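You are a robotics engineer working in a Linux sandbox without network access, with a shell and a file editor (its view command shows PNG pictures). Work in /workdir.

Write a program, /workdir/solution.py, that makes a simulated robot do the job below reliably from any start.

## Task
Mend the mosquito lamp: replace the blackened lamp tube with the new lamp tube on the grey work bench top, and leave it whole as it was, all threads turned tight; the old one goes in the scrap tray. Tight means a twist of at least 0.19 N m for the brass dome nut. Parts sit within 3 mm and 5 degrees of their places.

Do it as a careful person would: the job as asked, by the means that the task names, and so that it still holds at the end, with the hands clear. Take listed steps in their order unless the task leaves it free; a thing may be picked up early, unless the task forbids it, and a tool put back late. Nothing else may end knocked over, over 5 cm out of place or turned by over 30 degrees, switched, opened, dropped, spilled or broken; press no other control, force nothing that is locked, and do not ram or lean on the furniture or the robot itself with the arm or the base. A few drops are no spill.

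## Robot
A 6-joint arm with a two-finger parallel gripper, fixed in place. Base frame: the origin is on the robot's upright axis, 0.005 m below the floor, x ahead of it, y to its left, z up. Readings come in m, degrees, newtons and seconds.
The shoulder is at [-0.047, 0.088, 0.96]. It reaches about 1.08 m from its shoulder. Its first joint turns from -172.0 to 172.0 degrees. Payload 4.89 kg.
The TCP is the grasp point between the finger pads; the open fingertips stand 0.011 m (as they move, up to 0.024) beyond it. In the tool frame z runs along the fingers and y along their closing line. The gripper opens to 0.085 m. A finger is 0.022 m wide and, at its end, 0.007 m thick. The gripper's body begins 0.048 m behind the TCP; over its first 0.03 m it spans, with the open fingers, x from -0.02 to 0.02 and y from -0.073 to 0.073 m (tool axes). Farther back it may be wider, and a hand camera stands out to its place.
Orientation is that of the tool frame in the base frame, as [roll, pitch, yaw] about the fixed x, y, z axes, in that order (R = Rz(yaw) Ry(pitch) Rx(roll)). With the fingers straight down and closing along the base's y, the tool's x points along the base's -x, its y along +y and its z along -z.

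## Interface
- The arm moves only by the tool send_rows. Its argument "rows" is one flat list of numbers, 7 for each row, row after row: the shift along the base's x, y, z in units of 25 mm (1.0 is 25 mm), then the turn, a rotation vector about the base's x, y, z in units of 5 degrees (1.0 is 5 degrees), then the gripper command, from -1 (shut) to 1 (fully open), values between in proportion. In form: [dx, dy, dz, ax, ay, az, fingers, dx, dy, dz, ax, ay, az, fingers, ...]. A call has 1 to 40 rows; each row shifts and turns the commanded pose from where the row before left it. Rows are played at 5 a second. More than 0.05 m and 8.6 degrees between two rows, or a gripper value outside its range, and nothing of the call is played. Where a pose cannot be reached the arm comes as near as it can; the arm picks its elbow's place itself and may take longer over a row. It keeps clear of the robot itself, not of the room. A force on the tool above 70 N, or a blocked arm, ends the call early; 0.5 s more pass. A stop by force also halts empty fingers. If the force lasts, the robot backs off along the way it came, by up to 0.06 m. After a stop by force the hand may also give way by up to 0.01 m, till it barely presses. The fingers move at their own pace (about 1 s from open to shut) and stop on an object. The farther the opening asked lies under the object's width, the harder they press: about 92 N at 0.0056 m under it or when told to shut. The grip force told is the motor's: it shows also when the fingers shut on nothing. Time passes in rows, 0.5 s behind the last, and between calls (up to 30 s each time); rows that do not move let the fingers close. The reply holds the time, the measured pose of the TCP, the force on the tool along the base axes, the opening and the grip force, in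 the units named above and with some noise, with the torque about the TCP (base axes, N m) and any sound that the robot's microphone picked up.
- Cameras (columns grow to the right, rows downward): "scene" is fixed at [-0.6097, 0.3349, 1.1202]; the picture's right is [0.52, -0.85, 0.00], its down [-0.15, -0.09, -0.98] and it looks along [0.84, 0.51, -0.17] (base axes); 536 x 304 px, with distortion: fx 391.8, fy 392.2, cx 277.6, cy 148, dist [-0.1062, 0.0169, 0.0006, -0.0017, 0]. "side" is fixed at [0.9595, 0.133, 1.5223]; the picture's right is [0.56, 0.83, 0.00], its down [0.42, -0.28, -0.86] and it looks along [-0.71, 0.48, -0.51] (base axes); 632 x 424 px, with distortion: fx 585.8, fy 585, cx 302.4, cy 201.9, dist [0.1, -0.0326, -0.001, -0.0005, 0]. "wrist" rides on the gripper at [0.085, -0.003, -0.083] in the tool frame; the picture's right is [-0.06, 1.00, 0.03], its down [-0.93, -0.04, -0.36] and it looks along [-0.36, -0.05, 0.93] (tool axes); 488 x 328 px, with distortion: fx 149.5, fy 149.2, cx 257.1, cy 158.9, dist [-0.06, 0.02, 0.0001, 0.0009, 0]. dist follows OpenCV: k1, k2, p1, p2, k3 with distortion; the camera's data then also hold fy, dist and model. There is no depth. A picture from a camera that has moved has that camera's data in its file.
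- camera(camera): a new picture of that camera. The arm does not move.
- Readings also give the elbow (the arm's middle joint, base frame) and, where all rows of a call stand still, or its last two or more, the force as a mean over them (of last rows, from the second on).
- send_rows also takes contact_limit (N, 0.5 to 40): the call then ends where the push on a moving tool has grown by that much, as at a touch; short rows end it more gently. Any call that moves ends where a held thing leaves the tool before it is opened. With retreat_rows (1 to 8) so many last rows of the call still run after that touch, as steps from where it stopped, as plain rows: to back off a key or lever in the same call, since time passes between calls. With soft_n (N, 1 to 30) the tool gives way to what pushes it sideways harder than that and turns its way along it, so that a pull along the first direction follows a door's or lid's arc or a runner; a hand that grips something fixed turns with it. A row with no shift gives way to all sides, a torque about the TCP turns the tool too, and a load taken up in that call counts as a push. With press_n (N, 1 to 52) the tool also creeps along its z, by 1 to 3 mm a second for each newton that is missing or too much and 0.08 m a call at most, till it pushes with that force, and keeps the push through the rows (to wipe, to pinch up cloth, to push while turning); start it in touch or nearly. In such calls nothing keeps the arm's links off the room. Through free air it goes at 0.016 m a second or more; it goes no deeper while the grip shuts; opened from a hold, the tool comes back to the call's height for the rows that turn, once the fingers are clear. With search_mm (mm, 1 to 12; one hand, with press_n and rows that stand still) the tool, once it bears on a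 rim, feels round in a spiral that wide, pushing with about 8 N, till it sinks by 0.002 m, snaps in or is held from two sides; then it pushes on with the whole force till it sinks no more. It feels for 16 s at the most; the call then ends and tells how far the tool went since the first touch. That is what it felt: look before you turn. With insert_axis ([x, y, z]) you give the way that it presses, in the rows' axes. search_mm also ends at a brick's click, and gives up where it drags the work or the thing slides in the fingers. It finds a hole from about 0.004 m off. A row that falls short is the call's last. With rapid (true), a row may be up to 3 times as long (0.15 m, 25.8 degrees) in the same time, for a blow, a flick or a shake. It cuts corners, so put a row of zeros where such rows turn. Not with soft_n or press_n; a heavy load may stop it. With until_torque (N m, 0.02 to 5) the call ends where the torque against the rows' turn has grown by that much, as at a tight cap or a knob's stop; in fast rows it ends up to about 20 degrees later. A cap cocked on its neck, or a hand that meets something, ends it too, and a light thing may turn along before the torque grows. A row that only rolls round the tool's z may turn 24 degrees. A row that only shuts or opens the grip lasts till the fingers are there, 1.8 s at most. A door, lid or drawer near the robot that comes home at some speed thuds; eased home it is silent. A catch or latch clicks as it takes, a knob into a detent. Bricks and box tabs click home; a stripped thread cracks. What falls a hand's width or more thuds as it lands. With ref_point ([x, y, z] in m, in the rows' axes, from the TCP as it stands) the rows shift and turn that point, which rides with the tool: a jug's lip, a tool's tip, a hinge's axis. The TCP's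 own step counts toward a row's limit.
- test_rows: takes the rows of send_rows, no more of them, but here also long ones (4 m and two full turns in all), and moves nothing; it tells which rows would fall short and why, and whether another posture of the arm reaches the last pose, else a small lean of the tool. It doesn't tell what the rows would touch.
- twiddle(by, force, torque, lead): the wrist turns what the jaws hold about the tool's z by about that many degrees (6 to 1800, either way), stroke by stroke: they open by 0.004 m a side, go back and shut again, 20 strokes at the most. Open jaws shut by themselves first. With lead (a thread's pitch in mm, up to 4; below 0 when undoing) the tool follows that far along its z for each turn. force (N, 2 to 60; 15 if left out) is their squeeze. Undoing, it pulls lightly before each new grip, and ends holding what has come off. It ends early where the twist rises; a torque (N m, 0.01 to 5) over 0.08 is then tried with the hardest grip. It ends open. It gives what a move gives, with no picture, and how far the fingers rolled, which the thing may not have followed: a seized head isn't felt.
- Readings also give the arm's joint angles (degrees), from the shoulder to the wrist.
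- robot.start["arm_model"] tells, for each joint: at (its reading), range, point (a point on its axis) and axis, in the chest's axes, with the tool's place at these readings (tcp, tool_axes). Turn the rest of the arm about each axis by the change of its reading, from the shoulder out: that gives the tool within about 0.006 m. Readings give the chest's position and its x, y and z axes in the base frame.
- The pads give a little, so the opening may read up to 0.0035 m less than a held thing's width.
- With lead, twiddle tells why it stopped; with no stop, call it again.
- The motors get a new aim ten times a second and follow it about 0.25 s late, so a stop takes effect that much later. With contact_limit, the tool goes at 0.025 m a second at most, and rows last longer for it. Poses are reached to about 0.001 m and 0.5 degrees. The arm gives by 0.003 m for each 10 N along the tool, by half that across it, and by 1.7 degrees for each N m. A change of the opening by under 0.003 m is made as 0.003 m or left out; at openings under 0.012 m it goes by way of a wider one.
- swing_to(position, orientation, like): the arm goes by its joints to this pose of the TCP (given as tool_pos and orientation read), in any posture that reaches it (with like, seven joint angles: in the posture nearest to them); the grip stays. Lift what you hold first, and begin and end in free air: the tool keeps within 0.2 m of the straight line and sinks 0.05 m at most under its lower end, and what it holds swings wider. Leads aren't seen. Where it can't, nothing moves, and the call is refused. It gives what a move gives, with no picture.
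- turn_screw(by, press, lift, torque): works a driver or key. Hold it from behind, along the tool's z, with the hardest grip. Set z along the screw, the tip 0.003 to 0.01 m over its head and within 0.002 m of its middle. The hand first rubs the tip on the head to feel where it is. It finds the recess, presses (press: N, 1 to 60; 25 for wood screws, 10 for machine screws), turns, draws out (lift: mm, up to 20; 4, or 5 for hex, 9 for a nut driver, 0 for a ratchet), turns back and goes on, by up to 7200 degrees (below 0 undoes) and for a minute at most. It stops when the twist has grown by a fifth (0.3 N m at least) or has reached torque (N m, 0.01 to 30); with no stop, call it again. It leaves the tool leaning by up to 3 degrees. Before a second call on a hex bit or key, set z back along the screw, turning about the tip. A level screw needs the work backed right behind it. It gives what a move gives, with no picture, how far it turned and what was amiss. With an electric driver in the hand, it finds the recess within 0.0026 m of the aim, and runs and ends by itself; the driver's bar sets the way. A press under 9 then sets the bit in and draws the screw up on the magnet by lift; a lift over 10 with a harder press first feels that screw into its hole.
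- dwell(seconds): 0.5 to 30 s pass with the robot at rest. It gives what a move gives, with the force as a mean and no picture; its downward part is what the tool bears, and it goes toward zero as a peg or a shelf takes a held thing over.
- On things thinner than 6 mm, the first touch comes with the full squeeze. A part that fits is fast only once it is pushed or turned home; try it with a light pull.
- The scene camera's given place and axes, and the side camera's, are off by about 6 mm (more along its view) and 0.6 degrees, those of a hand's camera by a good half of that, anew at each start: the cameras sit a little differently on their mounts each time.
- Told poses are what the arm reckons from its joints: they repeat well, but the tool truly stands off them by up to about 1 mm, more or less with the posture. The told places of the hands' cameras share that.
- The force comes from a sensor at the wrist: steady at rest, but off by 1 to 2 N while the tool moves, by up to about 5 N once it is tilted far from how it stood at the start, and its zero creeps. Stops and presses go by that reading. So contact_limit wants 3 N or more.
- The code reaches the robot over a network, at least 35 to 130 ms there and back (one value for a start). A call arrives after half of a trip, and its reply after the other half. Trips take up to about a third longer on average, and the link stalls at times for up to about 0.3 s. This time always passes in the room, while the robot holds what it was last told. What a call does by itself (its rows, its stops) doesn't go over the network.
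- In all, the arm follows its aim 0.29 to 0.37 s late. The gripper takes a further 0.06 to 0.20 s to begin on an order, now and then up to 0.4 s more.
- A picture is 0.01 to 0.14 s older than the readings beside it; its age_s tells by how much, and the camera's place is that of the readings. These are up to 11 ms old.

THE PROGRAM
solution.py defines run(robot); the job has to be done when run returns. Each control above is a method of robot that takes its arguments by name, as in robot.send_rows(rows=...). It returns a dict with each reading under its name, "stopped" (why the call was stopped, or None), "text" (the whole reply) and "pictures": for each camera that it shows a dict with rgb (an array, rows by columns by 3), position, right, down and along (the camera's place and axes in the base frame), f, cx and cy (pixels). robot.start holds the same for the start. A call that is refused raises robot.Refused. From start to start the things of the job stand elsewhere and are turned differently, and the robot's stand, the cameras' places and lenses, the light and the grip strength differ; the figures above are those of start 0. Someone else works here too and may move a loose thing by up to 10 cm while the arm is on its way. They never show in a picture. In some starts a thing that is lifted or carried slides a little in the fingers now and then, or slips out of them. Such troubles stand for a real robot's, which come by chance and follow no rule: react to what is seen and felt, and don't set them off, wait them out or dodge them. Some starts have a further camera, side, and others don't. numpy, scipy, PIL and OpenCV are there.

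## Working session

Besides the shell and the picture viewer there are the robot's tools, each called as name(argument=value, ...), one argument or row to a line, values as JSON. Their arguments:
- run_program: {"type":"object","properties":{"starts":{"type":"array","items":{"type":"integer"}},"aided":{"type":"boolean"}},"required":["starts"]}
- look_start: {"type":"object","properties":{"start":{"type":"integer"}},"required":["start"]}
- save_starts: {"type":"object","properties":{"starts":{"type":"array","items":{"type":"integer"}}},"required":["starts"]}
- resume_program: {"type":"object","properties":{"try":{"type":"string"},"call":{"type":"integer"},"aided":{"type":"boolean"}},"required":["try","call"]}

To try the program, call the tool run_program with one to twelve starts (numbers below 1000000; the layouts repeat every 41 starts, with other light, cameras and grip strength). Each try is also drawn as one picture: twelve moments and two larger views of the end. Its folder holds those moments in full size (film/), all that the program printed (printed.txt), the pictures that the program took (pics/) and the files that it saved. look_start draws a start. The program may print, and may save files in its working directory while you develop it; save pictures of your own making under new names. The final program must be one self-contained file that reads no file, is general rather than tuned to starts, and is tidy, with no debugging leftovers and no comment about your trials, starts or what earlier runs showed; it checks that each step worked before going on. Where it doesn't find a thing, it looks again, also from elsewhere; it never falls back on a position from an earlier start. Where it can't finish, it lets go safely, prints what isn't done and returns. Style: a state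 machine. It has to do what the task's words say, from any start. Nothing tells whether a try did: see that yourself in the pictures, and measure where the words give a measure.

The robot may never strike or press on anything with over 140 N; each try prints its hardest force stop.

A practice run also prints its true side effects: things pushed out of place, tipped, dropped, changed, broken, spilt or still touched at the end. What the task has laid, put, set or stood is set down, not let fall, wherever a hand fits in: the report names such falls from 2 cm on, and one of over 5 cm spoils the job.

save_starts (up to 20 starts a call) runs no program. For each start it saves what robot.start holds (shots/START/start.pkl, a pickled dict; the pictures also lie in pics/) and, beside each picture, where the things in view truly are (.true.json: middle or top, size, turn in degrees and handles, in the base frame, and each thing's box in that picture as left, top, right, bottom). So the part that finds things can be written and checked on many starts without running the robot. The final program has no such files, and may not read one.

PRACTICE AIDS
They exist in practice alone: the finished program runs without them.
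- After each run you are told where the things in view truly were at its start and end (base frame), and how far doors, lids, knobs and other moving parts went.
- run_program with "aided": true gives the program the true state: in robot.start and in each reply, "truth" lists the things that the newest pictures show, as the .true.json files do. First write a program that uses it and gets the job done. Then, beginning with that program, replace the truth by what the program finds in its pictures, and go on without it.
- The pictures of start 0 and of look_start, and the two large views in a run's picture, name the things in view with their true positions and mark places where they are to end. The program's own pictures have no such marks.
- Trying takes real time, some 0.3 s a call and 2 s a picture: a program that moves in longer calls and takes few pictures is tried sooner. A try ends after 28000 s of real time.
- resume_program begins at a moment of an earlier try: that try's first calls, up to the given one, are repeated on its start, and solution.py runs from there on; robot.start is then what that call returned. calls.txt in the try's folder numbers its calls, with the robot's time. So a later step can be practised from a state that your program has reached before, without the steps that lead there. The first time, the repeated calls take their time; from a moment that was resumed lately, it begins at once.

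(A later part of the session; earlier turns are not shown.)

```bash
cd /workdir && cat src/c_shapes.py src/d_things.py src/e_view.py src/f_fit.py
```

```text
# ---------------------------------------------------------------- shapes

class Solid:
    """A convex piece of a thing, with points strewn along its edges."""

    def __init__(self, corners, spacing=0.003):
        self.corners = np.array(corners, float)
        hull = ConvexHull(self.corners)
        self.planes = np.unique(hull.equations.round(7), axis=0)
        self.middle = self.corners.mean(axis=0)
        self.radius = np.linalg.norm(self.corners - self.middle, axis=1).max()
        rows = []
        for face, neighbours in enumerate(hull.neighbors):
            for corner, other in enumerate(neighbours):
                normals = hull.equations[[face, other], :3]
                if other > face and normals[0] @ normals[1] < 0.9999:
                    first, last = self.corners[np.delete(hull.simplices[face], corner)]
                    length = np.linalg.norm(last - first)
                    count = max(1, round(length / spacing))
                    rows += [[*(first + (k + 0.5) / count * (last - first)), *((last - first) / count),
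                              *normals.ravel()] for k in range(count)]
        self.points, self.steps, self.left, self.right = np.hsplit(np.array(rows), 4)
        self.sharp = np.sum(self.left * self.right, axis=1) < 0.4

    def edges(self, eye):
        """Points, directions and weights of the outline and the creases that face an eye."""
        sight = eye - self.points
        left, right = np.sum(sight * self.left, axis=1) > 0, np.sum(sight * self.right, axis=1) > 0
        weight = (left != right) + 0.4 * (left & right & self.sharp)
        return self.points[weight > 0], self.steps[weight > 0], weight[weight > 0]

    def distance(self, points):
        return (points @ self.planes[:, :3].T + self.planes[:, 3]).max(axis=1)

    def hides(self, eye, points, margin):
        """Which of the points lie behind this solid when it is grown by a margin."""
        sight = points - eye
        near = np.linalg.norm(np.cross(unit(sight), self.middle - eye), axis=1) < self.radius + 2 * abs(margin)
        height = self.planes[:, :3] @ eye + self.planes[:, 3] - margin
        slope = sight[near] @ self.planes[:, :3].T + 1e-12
        crossing = -height / slope
        enter = np.where(slope < 0, crossing, 0).max(axis=1, initial=0)
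        near[near] = enter < np.where(slope > 0, crossing, 1).min(axis=1, initial=1)
        return near


def block(x, y, z):
    return Solid([(a, b, c) for a in x for b in y for c in z])


def either(half):
    return -half, half


def lathe(profile, x=0.0, y=0.0, sides=20):
    """A round solid from its (radius, height) pairs."""
    return Solid([radius * heading(angle) + (x, y, z) for radius, z in profile
                  for angle in np.linspace(0, 360, sides, endpoint=False)])


def slab(half_x, half_y, rounding, profile):
    """A solid with rounded corners from its (inset, height) pairs."""
    return Solid([(rounding - inset) * heading(angle) * (a, b, 0) + (a * (half_x - rounding), b * (half_y - rounding), z)
                  for inset, z in profile for a in (-1, 1) for b in (-1, 1) for angle in (0, 30, 60, 90)])


def walls(half_x, half_y, thickness, heights):
    signs = [(1, 1), (-1, 1), (-1, -1), (1, -1), (1, 1)]
    return [Solid([(a * (half_x - inset), b * (half_y - inset), z)
                   for a, b in signs[k:k + 2] for inset in (0, thickness) for z in heights]) for k in range(4)]


def fingertip(gap):
    """How far the fingertips stand beyond the TCP at an opening."""
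    return float(np.interp(gap, [0.0, 0.027, 0.045, 0.055, 0.07, 0.085], [0.024, 0.0236, 0.0217, 0.02, 0.0163, 0.011]))


@lru_cache
def gripper(gap):
    """The gripper's convex pieces in the tool frame."""
    tip, pad = fingertip(gap), gap / 2
    knuckle = tip - 0.038
    finger = [(0.011, pad, tip), (0.011, pad + 0.007, tip), (0.011, pad, knuckle), (0.011, pad + 0.016, knuckle)]
    links = [(0.014, pad, knuckle), (0.014, pad + 0.016, knuckle), (0.02, pad, tip - 0.05),
             (0.014, pad + 0.032, tip - 0.055), (0.02, 0.006, -0.085), (0.014, 0.05 + pad / 3, -0.085)]
    palm = [(0.02, 0.03, -0.048), (0.036, 0.04, -0.078), (0.036, 0.04, -0.15)]
    return ([Solid([(a * x, side * y, z) for x, y, z in piece for a in (-1, 1)], spacing=1.0)
             for piece in (finger, links) for side in (-1, 1)]
            + [Solid([(a * x, b * y, z) for x, y, z in palm for a in (-1, 1) for b in (-1, 1)], spacing=1.0)])


# The lamp's proportions (m); the size of the one at hand is found from the pictures.
BASE_TOP, SOCKET_TOP, SOCKET_X, ROD_TOP = 0.0195, 0.033, 0.0223, 0.1593
CAGE_HEIGHT, CAGE_HALF = 0.1093, (0.043, 0.0264)
ROOF_SEAT, ROOF_HALF, PLATE, BOSS_TOP, BOSS_WIDTH = 0.1235, (0.0565, 0.028), (0.008, 0.0095), 0.0235, 0.0312
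NUT_SEAT, NUT_HEIGHT, NUT_WIDTH, THREAD, LEAD = 0.147, 0.0202, 0.0267, 0.006, 0.001
TUBE_LENGTH, TUBE_WIDTH, TUBE_THICKNESS, FOOT_HALF, FOOT_TOP = 0.0965, 0.025, 0.0117, (0.0078, 0.0157), 0.0245
TRAY_HALF, TRAY_RIM, TRAY_FLOOR = (0.065, 0.0445), 0.0285, 0.004

BASE = [slab(0.0701, 0.0488, 0.005, [(0.002, 0.0), (0.0, 0.003), (0.0, BASE_TOP - 0.003), (0.002, BASE_TOP)]),
        block(either(0.0386), either(0.0228), (BASE_TOP, SOCKET_TOP)),
        lathe([(0.0025, SOCKET_TOP), (0.0025, ROD_TOP)], sides=10)]
CAGE = walls(*CAGE_HALF, 0.0026, (0.0, CAGE_HEIGHT))
ROOF = [block(either(ROOF_HALF[0]), either(ROOF_HALF[1]), PLATE),
        lathe([(BOSS_WIDTH / 2, PLATE[1]), (BOSS_WIDTH / 2, BOSS_TOP)]),
        *(block((side * 0.0445, side * ROOF_HALF[0]), either(ROOF_HALF[1]), (0.0, PLATE[0])) for side in (-1, 1))]
NUT = [lathe([(0.0138, 0.0), (0.0138, 0.017), (0.0097, 0.0188), (0.004, NUT_HEIGHT)])]
GLASS = [(TUBE_THICKNESS / 2, FOOT_TOP), (TUBE_THICKNESS / 2, TUBE_LENGTH - 0.0052),
         (0.005, TUBE_LENGTH - 0.0025), (0.002, TUBE_LENGTH)]
TUBE = [block(either(FOOT_HALF[0]), either(FOOT_HALF[1]), (0.0, FOOT_TOP)),
        *(lathe(GLASS, y=side * (TUBE_WIDTH - TUBE_THICKNESS) / 2, sides=14) for side in (-1, 1))]
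TRAY = [slab(*TRAY_HALF, 0.01, [(0.002, 0.0), (0.0, TRAY_RIM)])]
WRIST_AND_CAMERA = [lathe([(0.05, -0.15), (0.05, -0.3)], sides=8), block((0.03, 0.115), either(0.03), (-0.135, -0.07))]


@dataclass
class Grip:
    """A way to take a thing from above: the width between the pads, the fingertips' height, the tool's yaws."""
    width: float
    tips: float
    yaws: tuple


NUT_GRIP = Grip(NUT_WIDTH, 0.003, tuple(range(0, 360, 30)))
ROOF_GRIP = Grip(BOSS_WIDTH, PLATE[1] + 0.002, (90, 270))
CAGE_GRIP = Grip(2 * CAGE_HALF[1], CAGE_HEIGHT - 0.034, (0, 180))
TUBE_GRIP = Grip(TUBE_WIDTH, TUBE_LENGTH - 0.024, (0, 180))
TUBE_PINCH = Grip(TUBE_THICKNESS, TUBE_LENGTH - 0.024, (90, 270))


@dataclass
class Seating:
    """How a part goes into its seat: from how high, and from what height on it counts as home."""
    depth: float
    home: float


TUBE_SEATING = CAGE_SEATING = Seating(SOCKET_TOP - BASE_TOP, 0.005)
ROOF_SEATING = Seating(ROD_TOP - BASE_TOP - CAGE_HEIGHT, 0.0025)
NUT_SEATING = Seating(ROD_TOP - NUT_SEAT - THREAD, 0.0025)


@dataclass(eq=False)
class Thing:
    name: str
    solids: list
    colour: str = None
    pose: Pose = None
    size: np.ndarray = field(default_factory=lambda: np.ones(3))

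    def to_world(self, points):
        return self.pose.apply(np.asarray(points) * self.size)

    def to_own(self, points):
        return self.pose.inverse().apply(points) / self.size

    def distance(self, points):
        own = self.to_own(points)
        return np.min([solid.distance(own) for solid in self.solids], axis=0)

    def hides(self, eye, points, margin):
        eye, points = self.to_own(eye), self.to_own(points)
        return np.any([solid.hides(eye, points, margin) for solid in self.solids], axis=0)

    def at(self, pose):
        return replace(self, pose=pose)

    @property
    def corners(self):
        return self.to_world(np.vstack([solid.corners for solid in self.solids]))

    @property
    def outline(self):
        return self.to_world(np.vstack([solid.points for solid in self.solids]))

    @property
    def middle(self):
        corners = np.vstack([solid.corners for solid in self.solids])
        return self.to_world((corners.min(axis=0) + corners.max(axis=0)) / 2)


# ---------------------------------------------------------------- pictures

def sample(image, pixels):
    """Values of an image at pixel positions of any shape."""
    spots = np.asarray(pixels, np.float32).reshape(-1, 2)
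    padded = np.resize(spots, (len(spots) // 1024 + 1, 1024, 2))
    values = cv2.remap(image, padded, None, cv2.INTER_LINEAR, borderMode=cv2.BORDER_REPLICATE)
    return values.reshape((-1,) + image.shape[2:])[:len(spots)].reshape(pixels.shape[:-1] + image.shape[2:])


def ramp(values, low, high):
    return np.clip((values - low) / (high - low), 0, 1).astype(np.float32)


def blur(image, sigma):
    return cv2.GaussianBlur(image, (0, 0), sigma)


@dataclass
class Calibration:
    """What is learnt about the hand camera: how it sits off its told place, and how it shows grey."""
    mount: np.ndarray = field(default_factory=lambda: np.zeros(6))
    grey: np.ndarray = field(default_factory=lambda: np.ones(3))


class View:
    """A picture of the hand camera."""

    def __init__(self, picture, tool, gap, calibration):
        self.rgb = picture["rgb"].astype(np.float32)
        axes = np.column_stack([picture["right"], picture["down"], picture["along"]])
        self.told = Pose(np.array(picture["position"]), Rotation.from_matrix(axes).as_matrix())
        self.focal = np.array([picture["f"], picture.get("fy", picture["f"])])
        self.centre = np.array([picture["cx"], picture["cy"]])
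        self.distortion = picture.get("dist", np.zeros(5))
        self.calibration = calibration
        self.hand = Thing("hand", gripper(round(gap, 3)), pose=tool)
        self.clear = self._clear_of_hand()

    @property
    def camera(self):
        mount = self.calibration.mount
        return self.told @ Pose(mount[:3], turn(mount[3:]))

    def pixels(self, points):
        local = self.camera.inverse().apply(points)
        x, y = np.moveaxis(local[..., :2] / np.maximum(local[..., 2:], 1e-3), -1, 0)
        k1, k2, p1, p2, k3 = self.distortion
        r2 = np.minimum(x * x + y * y, 3.5)
        gain = 1 + r2 * (k1 + r2 * (k2 + r2 * k3)) + 2 * np.clip(p1 * y + p2 * x, -0.02, 0.02)
        return np.stack([x * gain + p2 * r2, y * gain + p1 * r2], axis=-1) * self.focal + self.centre

    def _clear_of_hand(self):
        clear = np.zeros(self.rgb.shape[:2], np.float32)
        clear[1:-1, 1:-1] = 1
        for solid in self.hand.solids:
            outline = cv2.convexHull(self.pixels(self.hand.to_world(solid.corners)).round().astype(np.int32))
            cv2.fillConvexPoly(clear, outline, 0)
        return cv2.erode(clear, np.ones((7, 7)))

    def shows(self, pixels):
        return sample(self.clear, pixels) > 0.99

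    def tints(self, sigma):
        """Redness and blueness against the bench's grey, and the brightness."""
        rgb = blur(self.rgb, sigma) / self.calibration.grey.astype(np.float32) + 12
        return np.log(rgb[..., 0] / rgb[..., 1]), np.log(rgb[..., 2] / rgb[..., 1]), rgb.mean(axis=2)

    def roughness(self):
        shade = np.log(self.rgb.mean(axis=2) + 40)
        return blur(np.abs(blur(shade, 0.9) - blur(shade, 1.8)), 1.0)

    def colour(self, name):
        """How much each pixel looks like a colour, from 0 to 1."""
        red, blue, bright = self.tints(0.8)
        hue, depth = np.degrees(np.arctan2(blue, red)), np.hypot(red, blue)
        if name.endswith("violet"):
            unclipped = ramp(self.rgb[..., 1], 252, 240)
            like = ramp(blue, 0.035, 0.08) * ramp(depth, 0.4, 0.28) * ramp(red, -0.1, -0.04) * unclipped
        elif name.endswith("green"):
            like = ramp(abs(wrap(hue + 135)), 35, 22) * ramp(depth, 0.035, 0.09)
        elif name == "brass":
            like = ramp(abs(wrap(hue + 65)), 40, 25) * ramp(depth, 0.08, 0.18) * ramp(depth, 1.1, 0.8)
        else:
            like = ramp(abs(wrap(hue + 15)), 35, 25) * ramp(red, 0.22, 0.45)
        return np.maximum(like, ramp(bright, 65, 40)) if name.startswith("black") else like

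    def bare(self):
        """The pixels that show the bare bench top."""
        red, blue, bright = self.tints(1.2)
        clipped = blur(self.rgb, 1.2).max(axis=2) > 245
        off = np.hypot(red, 0.6 * (blue + 0.02 * ramp(bright, 180, 80)))
        plain = (off < 0.04 + 0.04 * clipped) & (self.roughness() < 0.008) & (bright > 30) & (self.clear > 0)
        labels, count = ndimage.label(ndimage.binary_opening(plain, iterations=2))
        areas = np.bincount(labels.ravel())
        greys = np.bincount(labels[off < 0.018], minlength=count + 1)
        keep = (areas > 150) & (greys > 0.3 * areas) & (np.arange(count + 1) > 0)
        return ndimage.binary_dilation(keep[labels], iterations=2).astype(np.float32)


def bench_grey(views, spots):
    """The commonest colour of the smooth, bright places among some spots at about bench height."""
    found = []
    for view in views:
        pixels = view.pixels(spots)
        rgb = sample(blur(view.rgb, 1.5), pixels)
        smooth = view.shows(pixels) & (sample(view.roughness(), pixels) < 0.005)
        found.append(rgb[smooth & (rgb.min(axis=1) > 90) & (rgb.max(axis=1) < 248)])
    shades = np.vstack(found + [np.ones((1, 3))])
    shades = shades[::len(shades) // 1500 + 1]
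    shades /= shades.mean(axis=1, keepdims=True)
    alike = np.linalg.norm(shades[:, None] - shades, axis=2) < 0.012
    return shades[alike[np.argmax(alike.sum(axis=1))]].mean(axis=0)


# ---------------------------------------------------------------- fitting outlines to pictures

def hidden(points, view, things):
    """Which of the points a view can't show because of the things."""
    eye = view.camera.p
    points = points + 0.003 * unit(eye - points)
    return np.any([np.zeros(len(points), bool)] + [thing.hides(eye, points, 0.001) for thing in things], axis=0)


class Edges:
    """A thing's edges that a view should show, each matched to the picture's nearest clear edge."""

    def __init__(self, thing, view, others, search):
        eye = view.camera.p
        points, steps, weight = map(np.concatenate, zip(*(solid.edges(thing.to_own(eye)) for solid in thing.solids)))
        world = thing.to_world(points)
        pixels = view.pixels(world)
        keep = view.shows(pixels) & ~thing.hides(eye, world, -0.0002) & ~hidden(world, view, others)
        self.view, self.points, pixels = view, points[keep], pixels[keep]
        along = view.pixels(thing.to_world(self.points + steps[keep])) - pixels
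        self.length = weight[keep] * np.minimum(np.linalg.norm(along, axis=1), 6)
        along = unit(along)
        self.normal = along[:, ::-1] * (1, -1)

        offsets = np.arange(-search - 1.5, search + 1.6, 0.5)
        line = pixels[:, None] + offsets[:, None] * self.normal[:, None]
        profile = np.mean([sample(view.rgb, line + k * along[:, None]) for k in (-1, 0, 1)], axis=0)
        slope = (profile[:, 2:] - profile[:, :-2]) / (profile.mean(axis=1, keepdims=True) + 60)
        shade = slope.mean(axis=2, keepdims=True)
        strength = np.sqrt(shade[..., 0] ** 2 + 3 * np.sum((slope - shade) ** 2, axis=2))
        strength = ndimage.convolve1d(strength, [0.25, 0.5, 0.25], axis=1, mode="nearest")
        before, here, after = strength[:, :-2], strength[:, 1:-1], strength[:, 2:]
        shift = offsets[2:-2] + 0.25 * (after - before) / np.maximum(2 * here - before - after, 1e-6)
        clarity = (here > before) * (here >= after) * here ** 2 / (here ** 2 + 0.04 ** 2)
        best = np.arange(len(pixels)), np.argmax(clarity * here ** 0.3 * np.exp(-(shift / search) ** 2), axis=1)
        self.shift, self.clarity = np.clip(shift[best], -search, search), clarity[best]
        self.target = np.sum(pixels * self.normal, axis=1) + self.shift

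    def misses(self, thing):
        return self.target - np.sum(self.view.pixels(thing.to_world(self.points)) * self.normal, axis=1)


def agreement(thing, views, others=()):
    """The share of a thing's edges that the pictures bear out."""
    found = [Edges(thing, view, others, 2.0) for view in views]
    borne = sum(np.sum(e.length * e.clarity * np.exp(-(e.shift / 1.2) ** 2)) for e in found)
    return float(borne / (20 + sum(e.length.sum() for e in found)))


def likeness(thing, views, others=()):
    """The share of a thing's face in the pictures that has its colour."""
    inner = thing.to_world(np.vstack([0.25 * solid.middle + 0.75 * solid.points for solid in thing.solids]))
    values = []
    for view in views:
        pixels = view.pixels(inner)
        shown = view.shows(pixels) & ~hidden(inner, view, others)
        values += list(sample(view.colour(thing.colour), pixels)[shown])
    return float(np.sum(values) / (len(values) + 5))


def leeway(shift=0.01, lift=0.0, tilt=0.0, yaw=20.0, size=0.0, stretch=0.0):
    """How far each of a thing's nine figures may be off before a fit."""
    return np.array([shift, shift, lift, tilt, tilt, yaw, size, stretch, stretch])


def fit(thing, views, doubt, others=(), searches=(6, 4, 3, 2, 2), frame=None, calibrate=False):
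    """A copy of the thing, moved along and about a frame's axes onto its edges in the pictures.

    With calibrate, the camera's mount is corrected at the same time."""
    calibration, frame = views[0].calibration, frame or upright(thing.middle, 0)
    doubt = np.concatenate([doubt, np.repeat([0.004, 0.5], 3) * calibrate])
    state = np.concatenate([np.zeros(9), calibration.mount])
    free = np.flatnonzero(doubt)

    def place(values):
        calibration.mount = values[9:].copy()
        return replace(thing, pose=thing.pose.turned(frame.R @ values[3:6], frame.p).shifted(frame.R @ values[:3]),
                       size=thing.size * (1 + values[6] + np.array([values[7], values[8], 0.0])))

    def misses(values, found):
        placed = place(values)
        return np.concatenate([edges.misses(placed) for edges in found])

    for search in searches:
        found = [Edges(place(state), view, others, search) for view in views]
        trust = np.concatenate([edges.length * edges.clarity for edges in found]) / search ** 2
        miss = misses(state, found)
        slopes = np.column_stack([(miss - misses(state + 0.01 * np.diag(doubt)[k], found)) / 0.01 for k in free])
        step = np.zeros(len(free))
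        for softness in (1.0, 0.6, 0.4, 0.3):
            weight = trust / (1 + ((miss - slopes @ step) / (softness * search)) ** 2) ** 2
            step = np.linalg.solve(slopes.T * weight @ slopes + np.eye(len(free)),
                                   slopes.T * weight @ miss - state[free] / doubt[free])
        state[free] += step * doubt[free]
    return place(state)


CREDIBLE = 0.42


def credit(thing, views, others=()):
    """How well the pictures bear a thing out by its edges and its colour, from 0 to 1."""
    return agreement(thing, views, others) * min(1.0, 0.5 + 2 * likeness(thing, views, others))


def best_fit(starts, views, doubt, others=(), searches=(6, 4, 3, 2, 2)):
    """The most credible fit from several starts and from places beside it, with its credit."""
    score, found = 0.0, None
    for _ in range(4):
        fits = [fit(start, views, doubt, others, searches) for start in starts]
        scores = [credit(fitted, views, others) for fitted in fits]
        if max(scores, default=0) < score + 0.01:
            break
        score, found = max(scores), fits[np.argmax(scores)]
        hop = 0.2 * span(np.ptp(found.corners, axis=0)) / np.sqrt(2)
        start = starts[np.argmax(scores)]
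        starts = [start.at(found.pose.shifted(hop * heading(found.pose.yaw + angle)).at_height(start.pose.p[2]))
                  for angle in (0, 90, 180, 270)]
    return score, found
```

```bash
cd /workdir && cat src/g_search.py src/h_scene.py
```

```text
# ---------------------------------------------------------------- searching the bench

def lattice(centre, radius, height, step):
    """A block of points that stands on a spot, as an array of shape (nx, ny, nz, 3)."""
    across = np.arange(-round(radius / step), round(radius / step) + 1) * step
    return centre + np.stack(np.meshgrid(across, across, np.arange(0, height + step / 2, step), indexing="ij"), axis=-1)


def peaks(scores, apart):
    """The cells where a map of scores is highest within its neighbourhood, the best first."""
    cells = np.argwhere((scores == ndimage.maximum_filter(scores, apart)) & (scores > 0.05))
    return sorted(map(tuple, cells), key=lambda cell: -scores[cell])


def resting(thing, spot, yaw, roll=(0, 0, 0)):
    """A copy of the thing that rests on a spot, upright or rolled onto another side."""
    rolled = replace(thing, pose=Pose(np.zeros(3), turn(yaw * UP) @ turn(roll)))
    return replace(thing, pose=rolled.pose.shifted(spot - flat(rolled.middle) - rolled.corners[:, 2].min() * UP))


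def guesses(thing, views, centre, radius, rolls=((0, 0, 0),), others=(), count=4):
    """The likeliest places of a thing near a spot on the bench, judged by its colour in all views."""
    corners = np.vstack([resting(thing, np.zeros(3), 0, roll).corners for roll in rolls])
    extent, height = np.hypot(*corners.T[:2]).max() + 0.02, corners[:, 2].max()
    step = 0.008 if extent > 0.075 else 0.004
    points = lattice(centre, radius + extent, height, step)
    votes, voters = np.zeros(points.shape[:3], np.float32), np.full(points.shape[:3], 0.5, np.float32)
    for view in views:
        pixels = view.pixels(points)
        shown = view.shows(pixels)
        votes += shown * sample(view.colour(thing.colour), pixels)
        voters += shown
    votes = (votes / voters) ** 2
    for other in others:
        likely = votes > 0.05
        votes[likely] *= other.distance(points[likely]) > 0.004

    offsets = lattice(np.zeros(3), extent, height, step)
    rim, width = len(offsets) // 2, len(points) - len(offsets) + 1

    def mean_vote(chosen):
        cells = np.random.default_rng(0).permutation(np.argwhere(chosen.reshape(offsets.shape[:3])))[:150]
        return sum(votes[i:i + width, j:j + width, k] for i, j, k in cells) / len(cells)

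    ways = [(yaw, roll) for roll in rolls for yaw in range(0, 360 if any(roll) else 180, 15)]
    scores = []
    for way in ways:
        distance = resting(thing, np.zeros(3), *way).distance(offsets.reshape(-1, 3))
        scores.append(mean_vote(distance < step / 4) - mean_vote((distance > 0.007) & (distance < 0.018)))
    best, way = np.max(scores, axis=0), np.argmax(scores, axis=0)
    return [resting(thing, points[i + rim, j + rim, 0], *ways[way[i, j]]) for i, j in peaks(best, 7)[:count]]


def lamp_poses(views, centre, radius, count=3):
    """The likeliest poses of the whole lamp: a light nut amid a green roof over a dark body, in every view."""
    spots, patch = (lattice(middle, half, 0, 0.005)[:, :, 0] for middle, half in ((centre, radius), (0 * UP, 0.07)))

    def share(plan, yaw, x, half):
        inside = np.all(abs(patch @ turn(yaw * UP) - (x, 0, 0))[..., :2] < half, axis=2)
        return np.maximum(cv2.filter2D(plan, -1, inside / inside.sum()), 0)

    yaws, scores = range(0, 180, 15), 0
    for view in views:
        dark = view.colour("black or green")
        body, roof, nut = (sample(0.6 + (image - 0.6) * view.clear, view.pixels(spots + z * UP))
                           for image, z in ((dark, BASE_TOP), (view.colour("green"), ROOF_SEAT + PLATE[1]),
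                                            (1 - dark, NUT_SEAT + NUT_HEIGHT / 2)))
        shares = [[share(body, yaw, 0, (0.055, 0.035)), share(nut, yaw, 0, 0.008),
                   share(roof, yaw, 0.036, (0.012, 0.018)), share(roof, yaw, -0.036, (0.012, 0.018))] for yaw in yaws]
        scores = scores + np.log((np.array(shares) + 0.2) / 0.8).sum(axis=1)
    return [upright(spots[cell], yaws[np.argmax(scores[:, cell[0], cell[1]])])
            for cell in peaks(np.exp(scores.max(axis=0)), 9)[:count]]


def convex_cover(mask):
    cover = np.zeros(mask.shape, np.uint8)
    cv2.fillConvexPoly(cover, cv2.convexHull(np.argwhere(mask)[:, ::-1].astype(np.int32)), 1)
    return cover > 0


class Bench:
    """A map of the bench: where its top is bare, and how high the clutter on it may reach."""

    STEP = 0.008

    def __init__(self, views, centre, known):
        points = lattice(centre, 0.52, 0.264, self.STEP)
        self.spots = points[:, :, 0]
        masks = [view.bare() for view in views]
        votes = sum(sample(mask, view.pixels(self.spots)) for view, mask in zip(views, masks))
        voters = sum(self._shown(view, known) for view in views)
        labels, _ = ndimage.label(ndimage.binary_opening((votes > 1.5) & (votes > 0.45 * voters), np.ones((3, 3))))
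        self.bare = np.isin(labels, labels[self.distance(centre) < 0.14]) & (labels > 0)
        if not self.bare.any():
            raise Trouble("the bench top is not to be seen")
        self.top = convex_cover(self.bare)

        free = sum(self._seen_through(points, view, mask) for view, mask in zip(views, masks))
        behind = self._near_bare(self.spots - 0.25 * unit(flat(centre))) > 0.5
        suspect = ndimage.binary_erosion(convex_cover(self.bare | behind), iterations=3)
        suspect &= ~ndimage.binary_dilation(self.covered(known), iterations=2)
        taken = np.logical_and.accumulate(free < 0.7, axis=2) & suspect[..., None]
        self.clutter = points[taken & ~ndimage.binary_erosion(taken)]

    def _cells(self, points):
        return (points - self.spots[0, 0])[..., 1::-1] / self.STEP

    def _shown(self, view, things):
        unseen = hidden(self.spots.reshape(-1, 3), view, things).reshape(self.spots.shape[:2])
        return view.shows(view.pixels(self.spots)) & ~unseen

    def _near_bare(self, points):
        return sample(np.pad(ndimage.binary_dilation(self.bare), 1).astype(np.float32), self._cells(points) + 1)

    def _seen_through(self, points, view, mask):
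        """Which of the points a view has looked through at the bare top."""
        eye = view.camera.p
        ends = eye + (points - eye) * (eye[2] - self.spots[0, 0, 2]) / np.maximum(eye[2] - points[..., 2:], 0.001)
        return sample(mask, view.pixels(points)) * self._near_bare(ends)

    def distance(self, point):
        return np.linalg.norm((self.spots - point)[..., :2], axis=2)

    def depth(self, mask):
        """How far each spot lies within an area."""
        return (ndimage.distance_transform_edt(np.pad(mask, 1))[1:-1, 1:-1] - 0.5).astype(np.float32) * self.STEP

    def covered(self, things):
        cover = np.zeros(self.spots.shape[:2], np.uint8)
        for thing in things:
            cv2.fillConvexPoly(cover, cv2.convexHull(self._cells(thing.corners).round().astype(np.int32)), 1)
        return cover > 0

    def margins(self, thing, others):
        """For each yaw, how much bare top there would be all round a thing that stood on each spot."""
        half = np.ptp(thing.at(upright(0 * UP, 0)).corners, axis=0) / 2 + self.STEP / 3
        room, patch = self.depth(self.bare & ~self.covered(others)), lattice(0 * UP, 0.08, 0, self.STEP)[:, :, 0]
        return {yaw: cv2.erode(room, np.all(abs(patch @ turn(yaw * UP)) < half, axis=2).astype(np.uint8))
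                for yaw in range(0, 180, 15)}

    def rule_out(self, thing):
        self.bare &= ~self.covered([thing])

    def looks_taken(self, thing, view, hiding):
        """Whether a new view shows something coloured in a thing's place."""
        place = self.covered([thing]) & ndimage.binary_erosion(self._shown(view, hiding), iterations=2)
        colours = sample(blur(view.rgb, 1.2), view.pixels(self.spots))[place] / view.calibration.grey
        return np.sum(np.ptp(colours, axis=1) > 20) > 3


def sootiness(view, base, socket):
    """By how much (as a logarithm) the glass of the tube in a socket is darker low down than in its middle."""
    def brightness(low, high):
        spots = [socket + (0, y, z) for y in either(0.0065) for z in np.linspace(low, high, 6)]
        return np.log(np.median(sample(view.rgb, view.pixels(base.to_world(spots)))) + 15)
    return brightness(0.052, 0.066) - brightness(0.026, 0.038)


# ---------------------------------------------------------------- keeping track of the things

BENCH_HEIGHT = 0.74     # where the search for the bench top begins
HEADROOM = 0.195        # over the bench top, clear of the whole lamp
OVERVIEW = 0.32         # over the bench top, clear of the leaflet


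class Scene:
    """Where the things are, and the looking that keeps this up to date."""

    def __init__(self, arm):
        self.arm = arm
        self.calibration = Calibration()
        self.base = Thing("lamp base", BASE, "green")
        self.cage = Thing("cage", CAGE, "black or green")
        self.roof = Thing("roof", ROOF, "green")
        self.nut = Thing("dome nut", NUT, "brass")
        self.new_tube = Thing("new tube", TUBE, "violet")
        self.old_tube = Thing("blackened tube", TUBE, "black or violet")
        self.sound_tube = Thing("sound tube", TUBE, "violet")
        self.tray = Thing("scrap tray", TRAY, "red")
        self.parts = [self.base, self.cage, self.roof, self.nut, self.new_tube, self.old_tube, self.sound_tube]
        self.seats = {self.base: 0 * UP, self.cage: BASE_TOP * UP, self.roof: ROOF_SEAT * UP, self.nut: NUT_SEAT * UP}
        self.mounted = set(self.seats)
        self.level = BENCH_HEIGHT
        self.bench = None

    @property
    def scale(self):
        return self.base.size[0]

    @property
    def lamp(self):
        """The base and all that is mounted on it, as one thing."""
        solids = [Solid(solid.corners + self.seats[part])
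                  for part in self.parts if part in self.mounted for solid in part.solids]
        return replace(self.base, name="lamp", solids=solids)

    def seat(self, part, yaw=0.0):
        return upright(self.base.to_world(self.seats[part]), self.base.pose.yaw + yaw)

    def place_lamp(self, pose, size=None):
        self.base.pose = pose
        for part in self.parts:
            part.size = part.size if size is None else size
        for part in self.mounted:
            part.pose = self.seat(part)

    def others(self, *but):
        return [thing for thing in self.parts + [self.tray] if thing.pose is not None and thing not in but]

    def under(self, position):
        return flat(position) + self.level * UP

    def look(self):
        picture = self.arm.robot.camera(camera="wrist")["pictures"]["wrist"]
        return View(picture, self.arm.pose, self.arm.gap, self.calibration)

    def look_from(self, spot, height, turned=0.0, back=0.0):
        """A view with the empty hand over a spot, or some way back from it toward the camera's side."""
        arm = self.arm
        yaw = arm.facing_out(spot) + turned
        pose = arm.reach.pulled_in(downward(self.under(spot) + height * UP + back * heading(yaw), yaw))
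        top = max(pose.p[2], arm.aim.p[2])
        arm.opening = arm.FULL_GAP
        if arm.move(arm.aim.at_height(top), pose.at_height(top), pose, rest=2):
            raise Trouble("the arm was stopped on its way to a look")
        return self.look()

    def close_views(self, spot, turns, back=0.0):
        turns = sorted(turns, reverse=self.arm.reach.posture(self.arm.pose)[1] < 0)
        return [self.look_from(spot, HEADROOM + 0.012, turned, back) for turned in turns]

    def wide_views(self, spot, spread):
        out = unit(flat(spot - self.arm.reach.shoulder))
        steps = ((-0.6, 0), (-0.5, 1), (0.6, 1), (0.7, 0), (0.6, -1), (-0.5, -1))
        return [self.look_from(spot + spread * (ahead * out + aside * np.cross(UP, out)), OVERVIEW)
                for ahead, aside in steps]

    def subject(self, thing):
        """A thing as it is looked for, and the things that may hide it; the base is sought with all that is on it."""
        return (self.lamp, self.others(*self.mounted)) if thing is self.base else (thing, self.others(thing))

    def likeliest_lamp(self, views, spot):
        lamp = replace(self.lamp, size=np.ones(3))
        starts = [lamp.at(pose @ upright(0 * UP, yaw)) for pose in lamp_poses(views, spot, 0.6) for yaw in (0, 90)]
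        return best_fit(starts, views, leeway(lift=0.015, size=0.03), searches=(10, 8, 6, 4, 3, 2))[1]

    def recognise(self, thing, views, spot, radius):
        """The thing as the views show it within a radius of a spot, or None."""
        shape, others = self.subject(thing)
        starts = guesses(shape, views, self.under(spot), radius, others=others, count=3)
        if thing.pose is not None:
            starts.append(shape)
        if thing.solids is TUBE:
            starts = [start.at(start.pose.turned(yaw * UP, start.middle)) for start in starts for yaw in (0, 60, 120)]
        if thing in self.seats and thing is not self.base:
            starts.append(shape.at(self.seat(thing)))
        doubt = leeway(stretch=0.08 * (thing is self.tray), yaw=20.0 * (thing is not self.nut))
        score, found = best_fit(starts, views, doubt, others)
        return found if score > CREDIBLE and not self.clashes(found, others) else None

    def clashes(self, thing, others):
        """Whether a thing would stand on the bench where one of the others does."""
        foot = thing.pose.p + 0.005 * UP
        return foot[2] < self.level + 0.012 and any(other.distance([foot])[0] < 0 for other in others)

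    def adopt(self, thing, found):
        """Takes over a sighting. The things look the same when turned half round, so the nearer way round is kept."""
        pose = found.pose
        if thing.pose is not None and pose.R[:, 0] @ thing.pose.R[:, 0] < 0:
            pose = pose @ upright(0 * UP, 180)
        if thing is self.base:
            unmoved = span(pose.p - thing.pose.p) < 0.002
            self.place_lamp(Pose(thing.pose.p, pose.R) if unmoved else pose)
            return
        thing.pose, thing.size = pose, found.size
        self.mounted.discard(thing)
        if thing in self.seats and np.linalg.norm(pose.p - self.seat(thing).p) < 0.004:
            self.mounted.add(thing)

    def open_sides(self, thing):
        """Two turns of the wrist at which the other things hide a thing least."""
        shape, others = self.subject(thing)

        def unseen(turned):
            eye = self.under(shape.middle) + 0.085 * heading(self.arm.facing_out(shape.middle) + turned) + 0.29 * UP
            return sum(other.hides(eye, shape.corners, 0.005).mean() for other in others)
        return min(((middle - 50, middle + 50) for middle in (0, -45, 45, -90, 90)),
                   key=lambda turns: round(sum(map(unseen, turns)), 1))

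    def locate(self, thing):
        """Looks at a thing from close by, and gives those views. If it has gone, searches ever more widely."""
        spot, spreads = thing.middle, [0.1, 0.22]
        for _ in range(5):
            views = self.close_views(spot, self.open_sides(thing))
            found = self.recognise(thing, views, spot, 0.13)
            if found and span(found.middle - spot) < 0.03:
                self.adopt(thing, found)
                return views
            while not found and spreads:
                spread = spreads.pop(0)
                found = self.recognise(thing, self.wide_views(spot, spread), spot, 1.8 * spread)
            if not found:
                break
            self.adopt(thing, found)
            spot = thing.middle
        raise Trouble(f"the {thing.name} is not to be found")

    def confirm(self, thing, view, within=0.005):
        """Checks in a view that a thing is where it is believed to be, and gives its pose as seen there."""
        shape, others = self.subject(thing)
        doubt = leeway(shift=0.005, yaw=10.0 * (thing is not self.nut))
        found = fit(shape, [view], doubt / 3, others, searches=(3, 2, 2))
        score, rival = best_fit([found], [view], doubt, others)
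        if score > credit(found, [view], others) + 0.08:
            found = rival
        if span(found.middle - shape.middle) > within or credit(found, [view], others) < 0.8 * CREDIBLE:
            raise Trouble(f"the {shape.name} is not where it was")
        return found.pose

    def track_lamp(self, view):
        self.adopt(self.base, self.base.at(self.confirm(self.base, view)))

    def tray_cover(self):
        """Looks at the tray, and gives the share of its floor that something covers."""
        views = self.locate(self.tray)
        floor = self.tray.to_world(lattice(0.01 * UP, 0.05, 0, 0.002) * (1, 0.6, 1))
        redness = [sample(view.tints(0.8)[0], view.pixels(floor)) for view in views]
        return np.mean([red < 0.35 * np.median(red) for red in redness])

    def clearance(self, pose, opening, *but):
        """The least distance from the hand at a pose to the things around it."""
        hand = Thing("hand", gripper(round(opening, 3)) + WRIST_AND_CAMERA, pose=pose)
        points = np.vstack([self.bench.clutter] + [thing.outline for thing in self.others(*but)])
        points = points[np.linalg.norm(points - pose.apply(-0.1 * UP), axis=1) < 0.22]
        return hand.distance(points).min(initial=1.0) if hand.corners[:, 2].min() > self.level else -1.0

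    def comfort(self, pose, opening, *but):
        """A mark for a hand pose: room around the hand counts most, then a wrist in mid range."""
        return min(self.clearance(pose, opening, *but), 0.03) - 0.00005 * abs(self.arm.reach.posture(pose)[1])

    def free_places(self, thing, others):
        """Marked poses for standing a thing on the bench, the best first.

        A good one has room all round, is near the lamp, and is away from the bench's edge and from the tray."""
        bench, reach = self.bench, self.arm.reach
        spare = reach.radius(self.level + 0.14) - bench.distance(reach.shoulder)
        crowding = np.maximum(0.08 + np.ptp(thing.corners[:, 2]) - bench.distance(self.tray.pose.p), 0)
        appeal = (0.2 * np.minimum(bench.depth(bench.top), 0.11) + 0.3 * np.minimum(spare, 0.04)
                  - 0.06 * bench.distance(self.base.pose.p) - 0.2 * crowding)
        places = []
        for yaw, margin in bench.margins(thing, others).items():
            marks = (appeal + np.minimum(margin, 0.03) + 0.2) * (margin > 0.004) * (spare > 0)
            places += [(marks[cell], upright(bench.spots[cell], yaw)) for cell in peaks(marks, 7)[:3]]
        return sorted(places, key=lambda place: -place[0])

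    def prospects(self, newcomer, *but):
        """A mark for the room that a newcomer on the bench leaves for the big parts that are still to come off."""
        total, others = 0.0, self.others(*but) + [newcomer]
        for part in (self.roof, self.cage):
            if part in self.mounted and self.new_tube not in self.mounted:
                for mark, pose in self.free_places(part, others)[:1]:
                    total, others = total + mark, others + [part.at(pose)]
        return total
```

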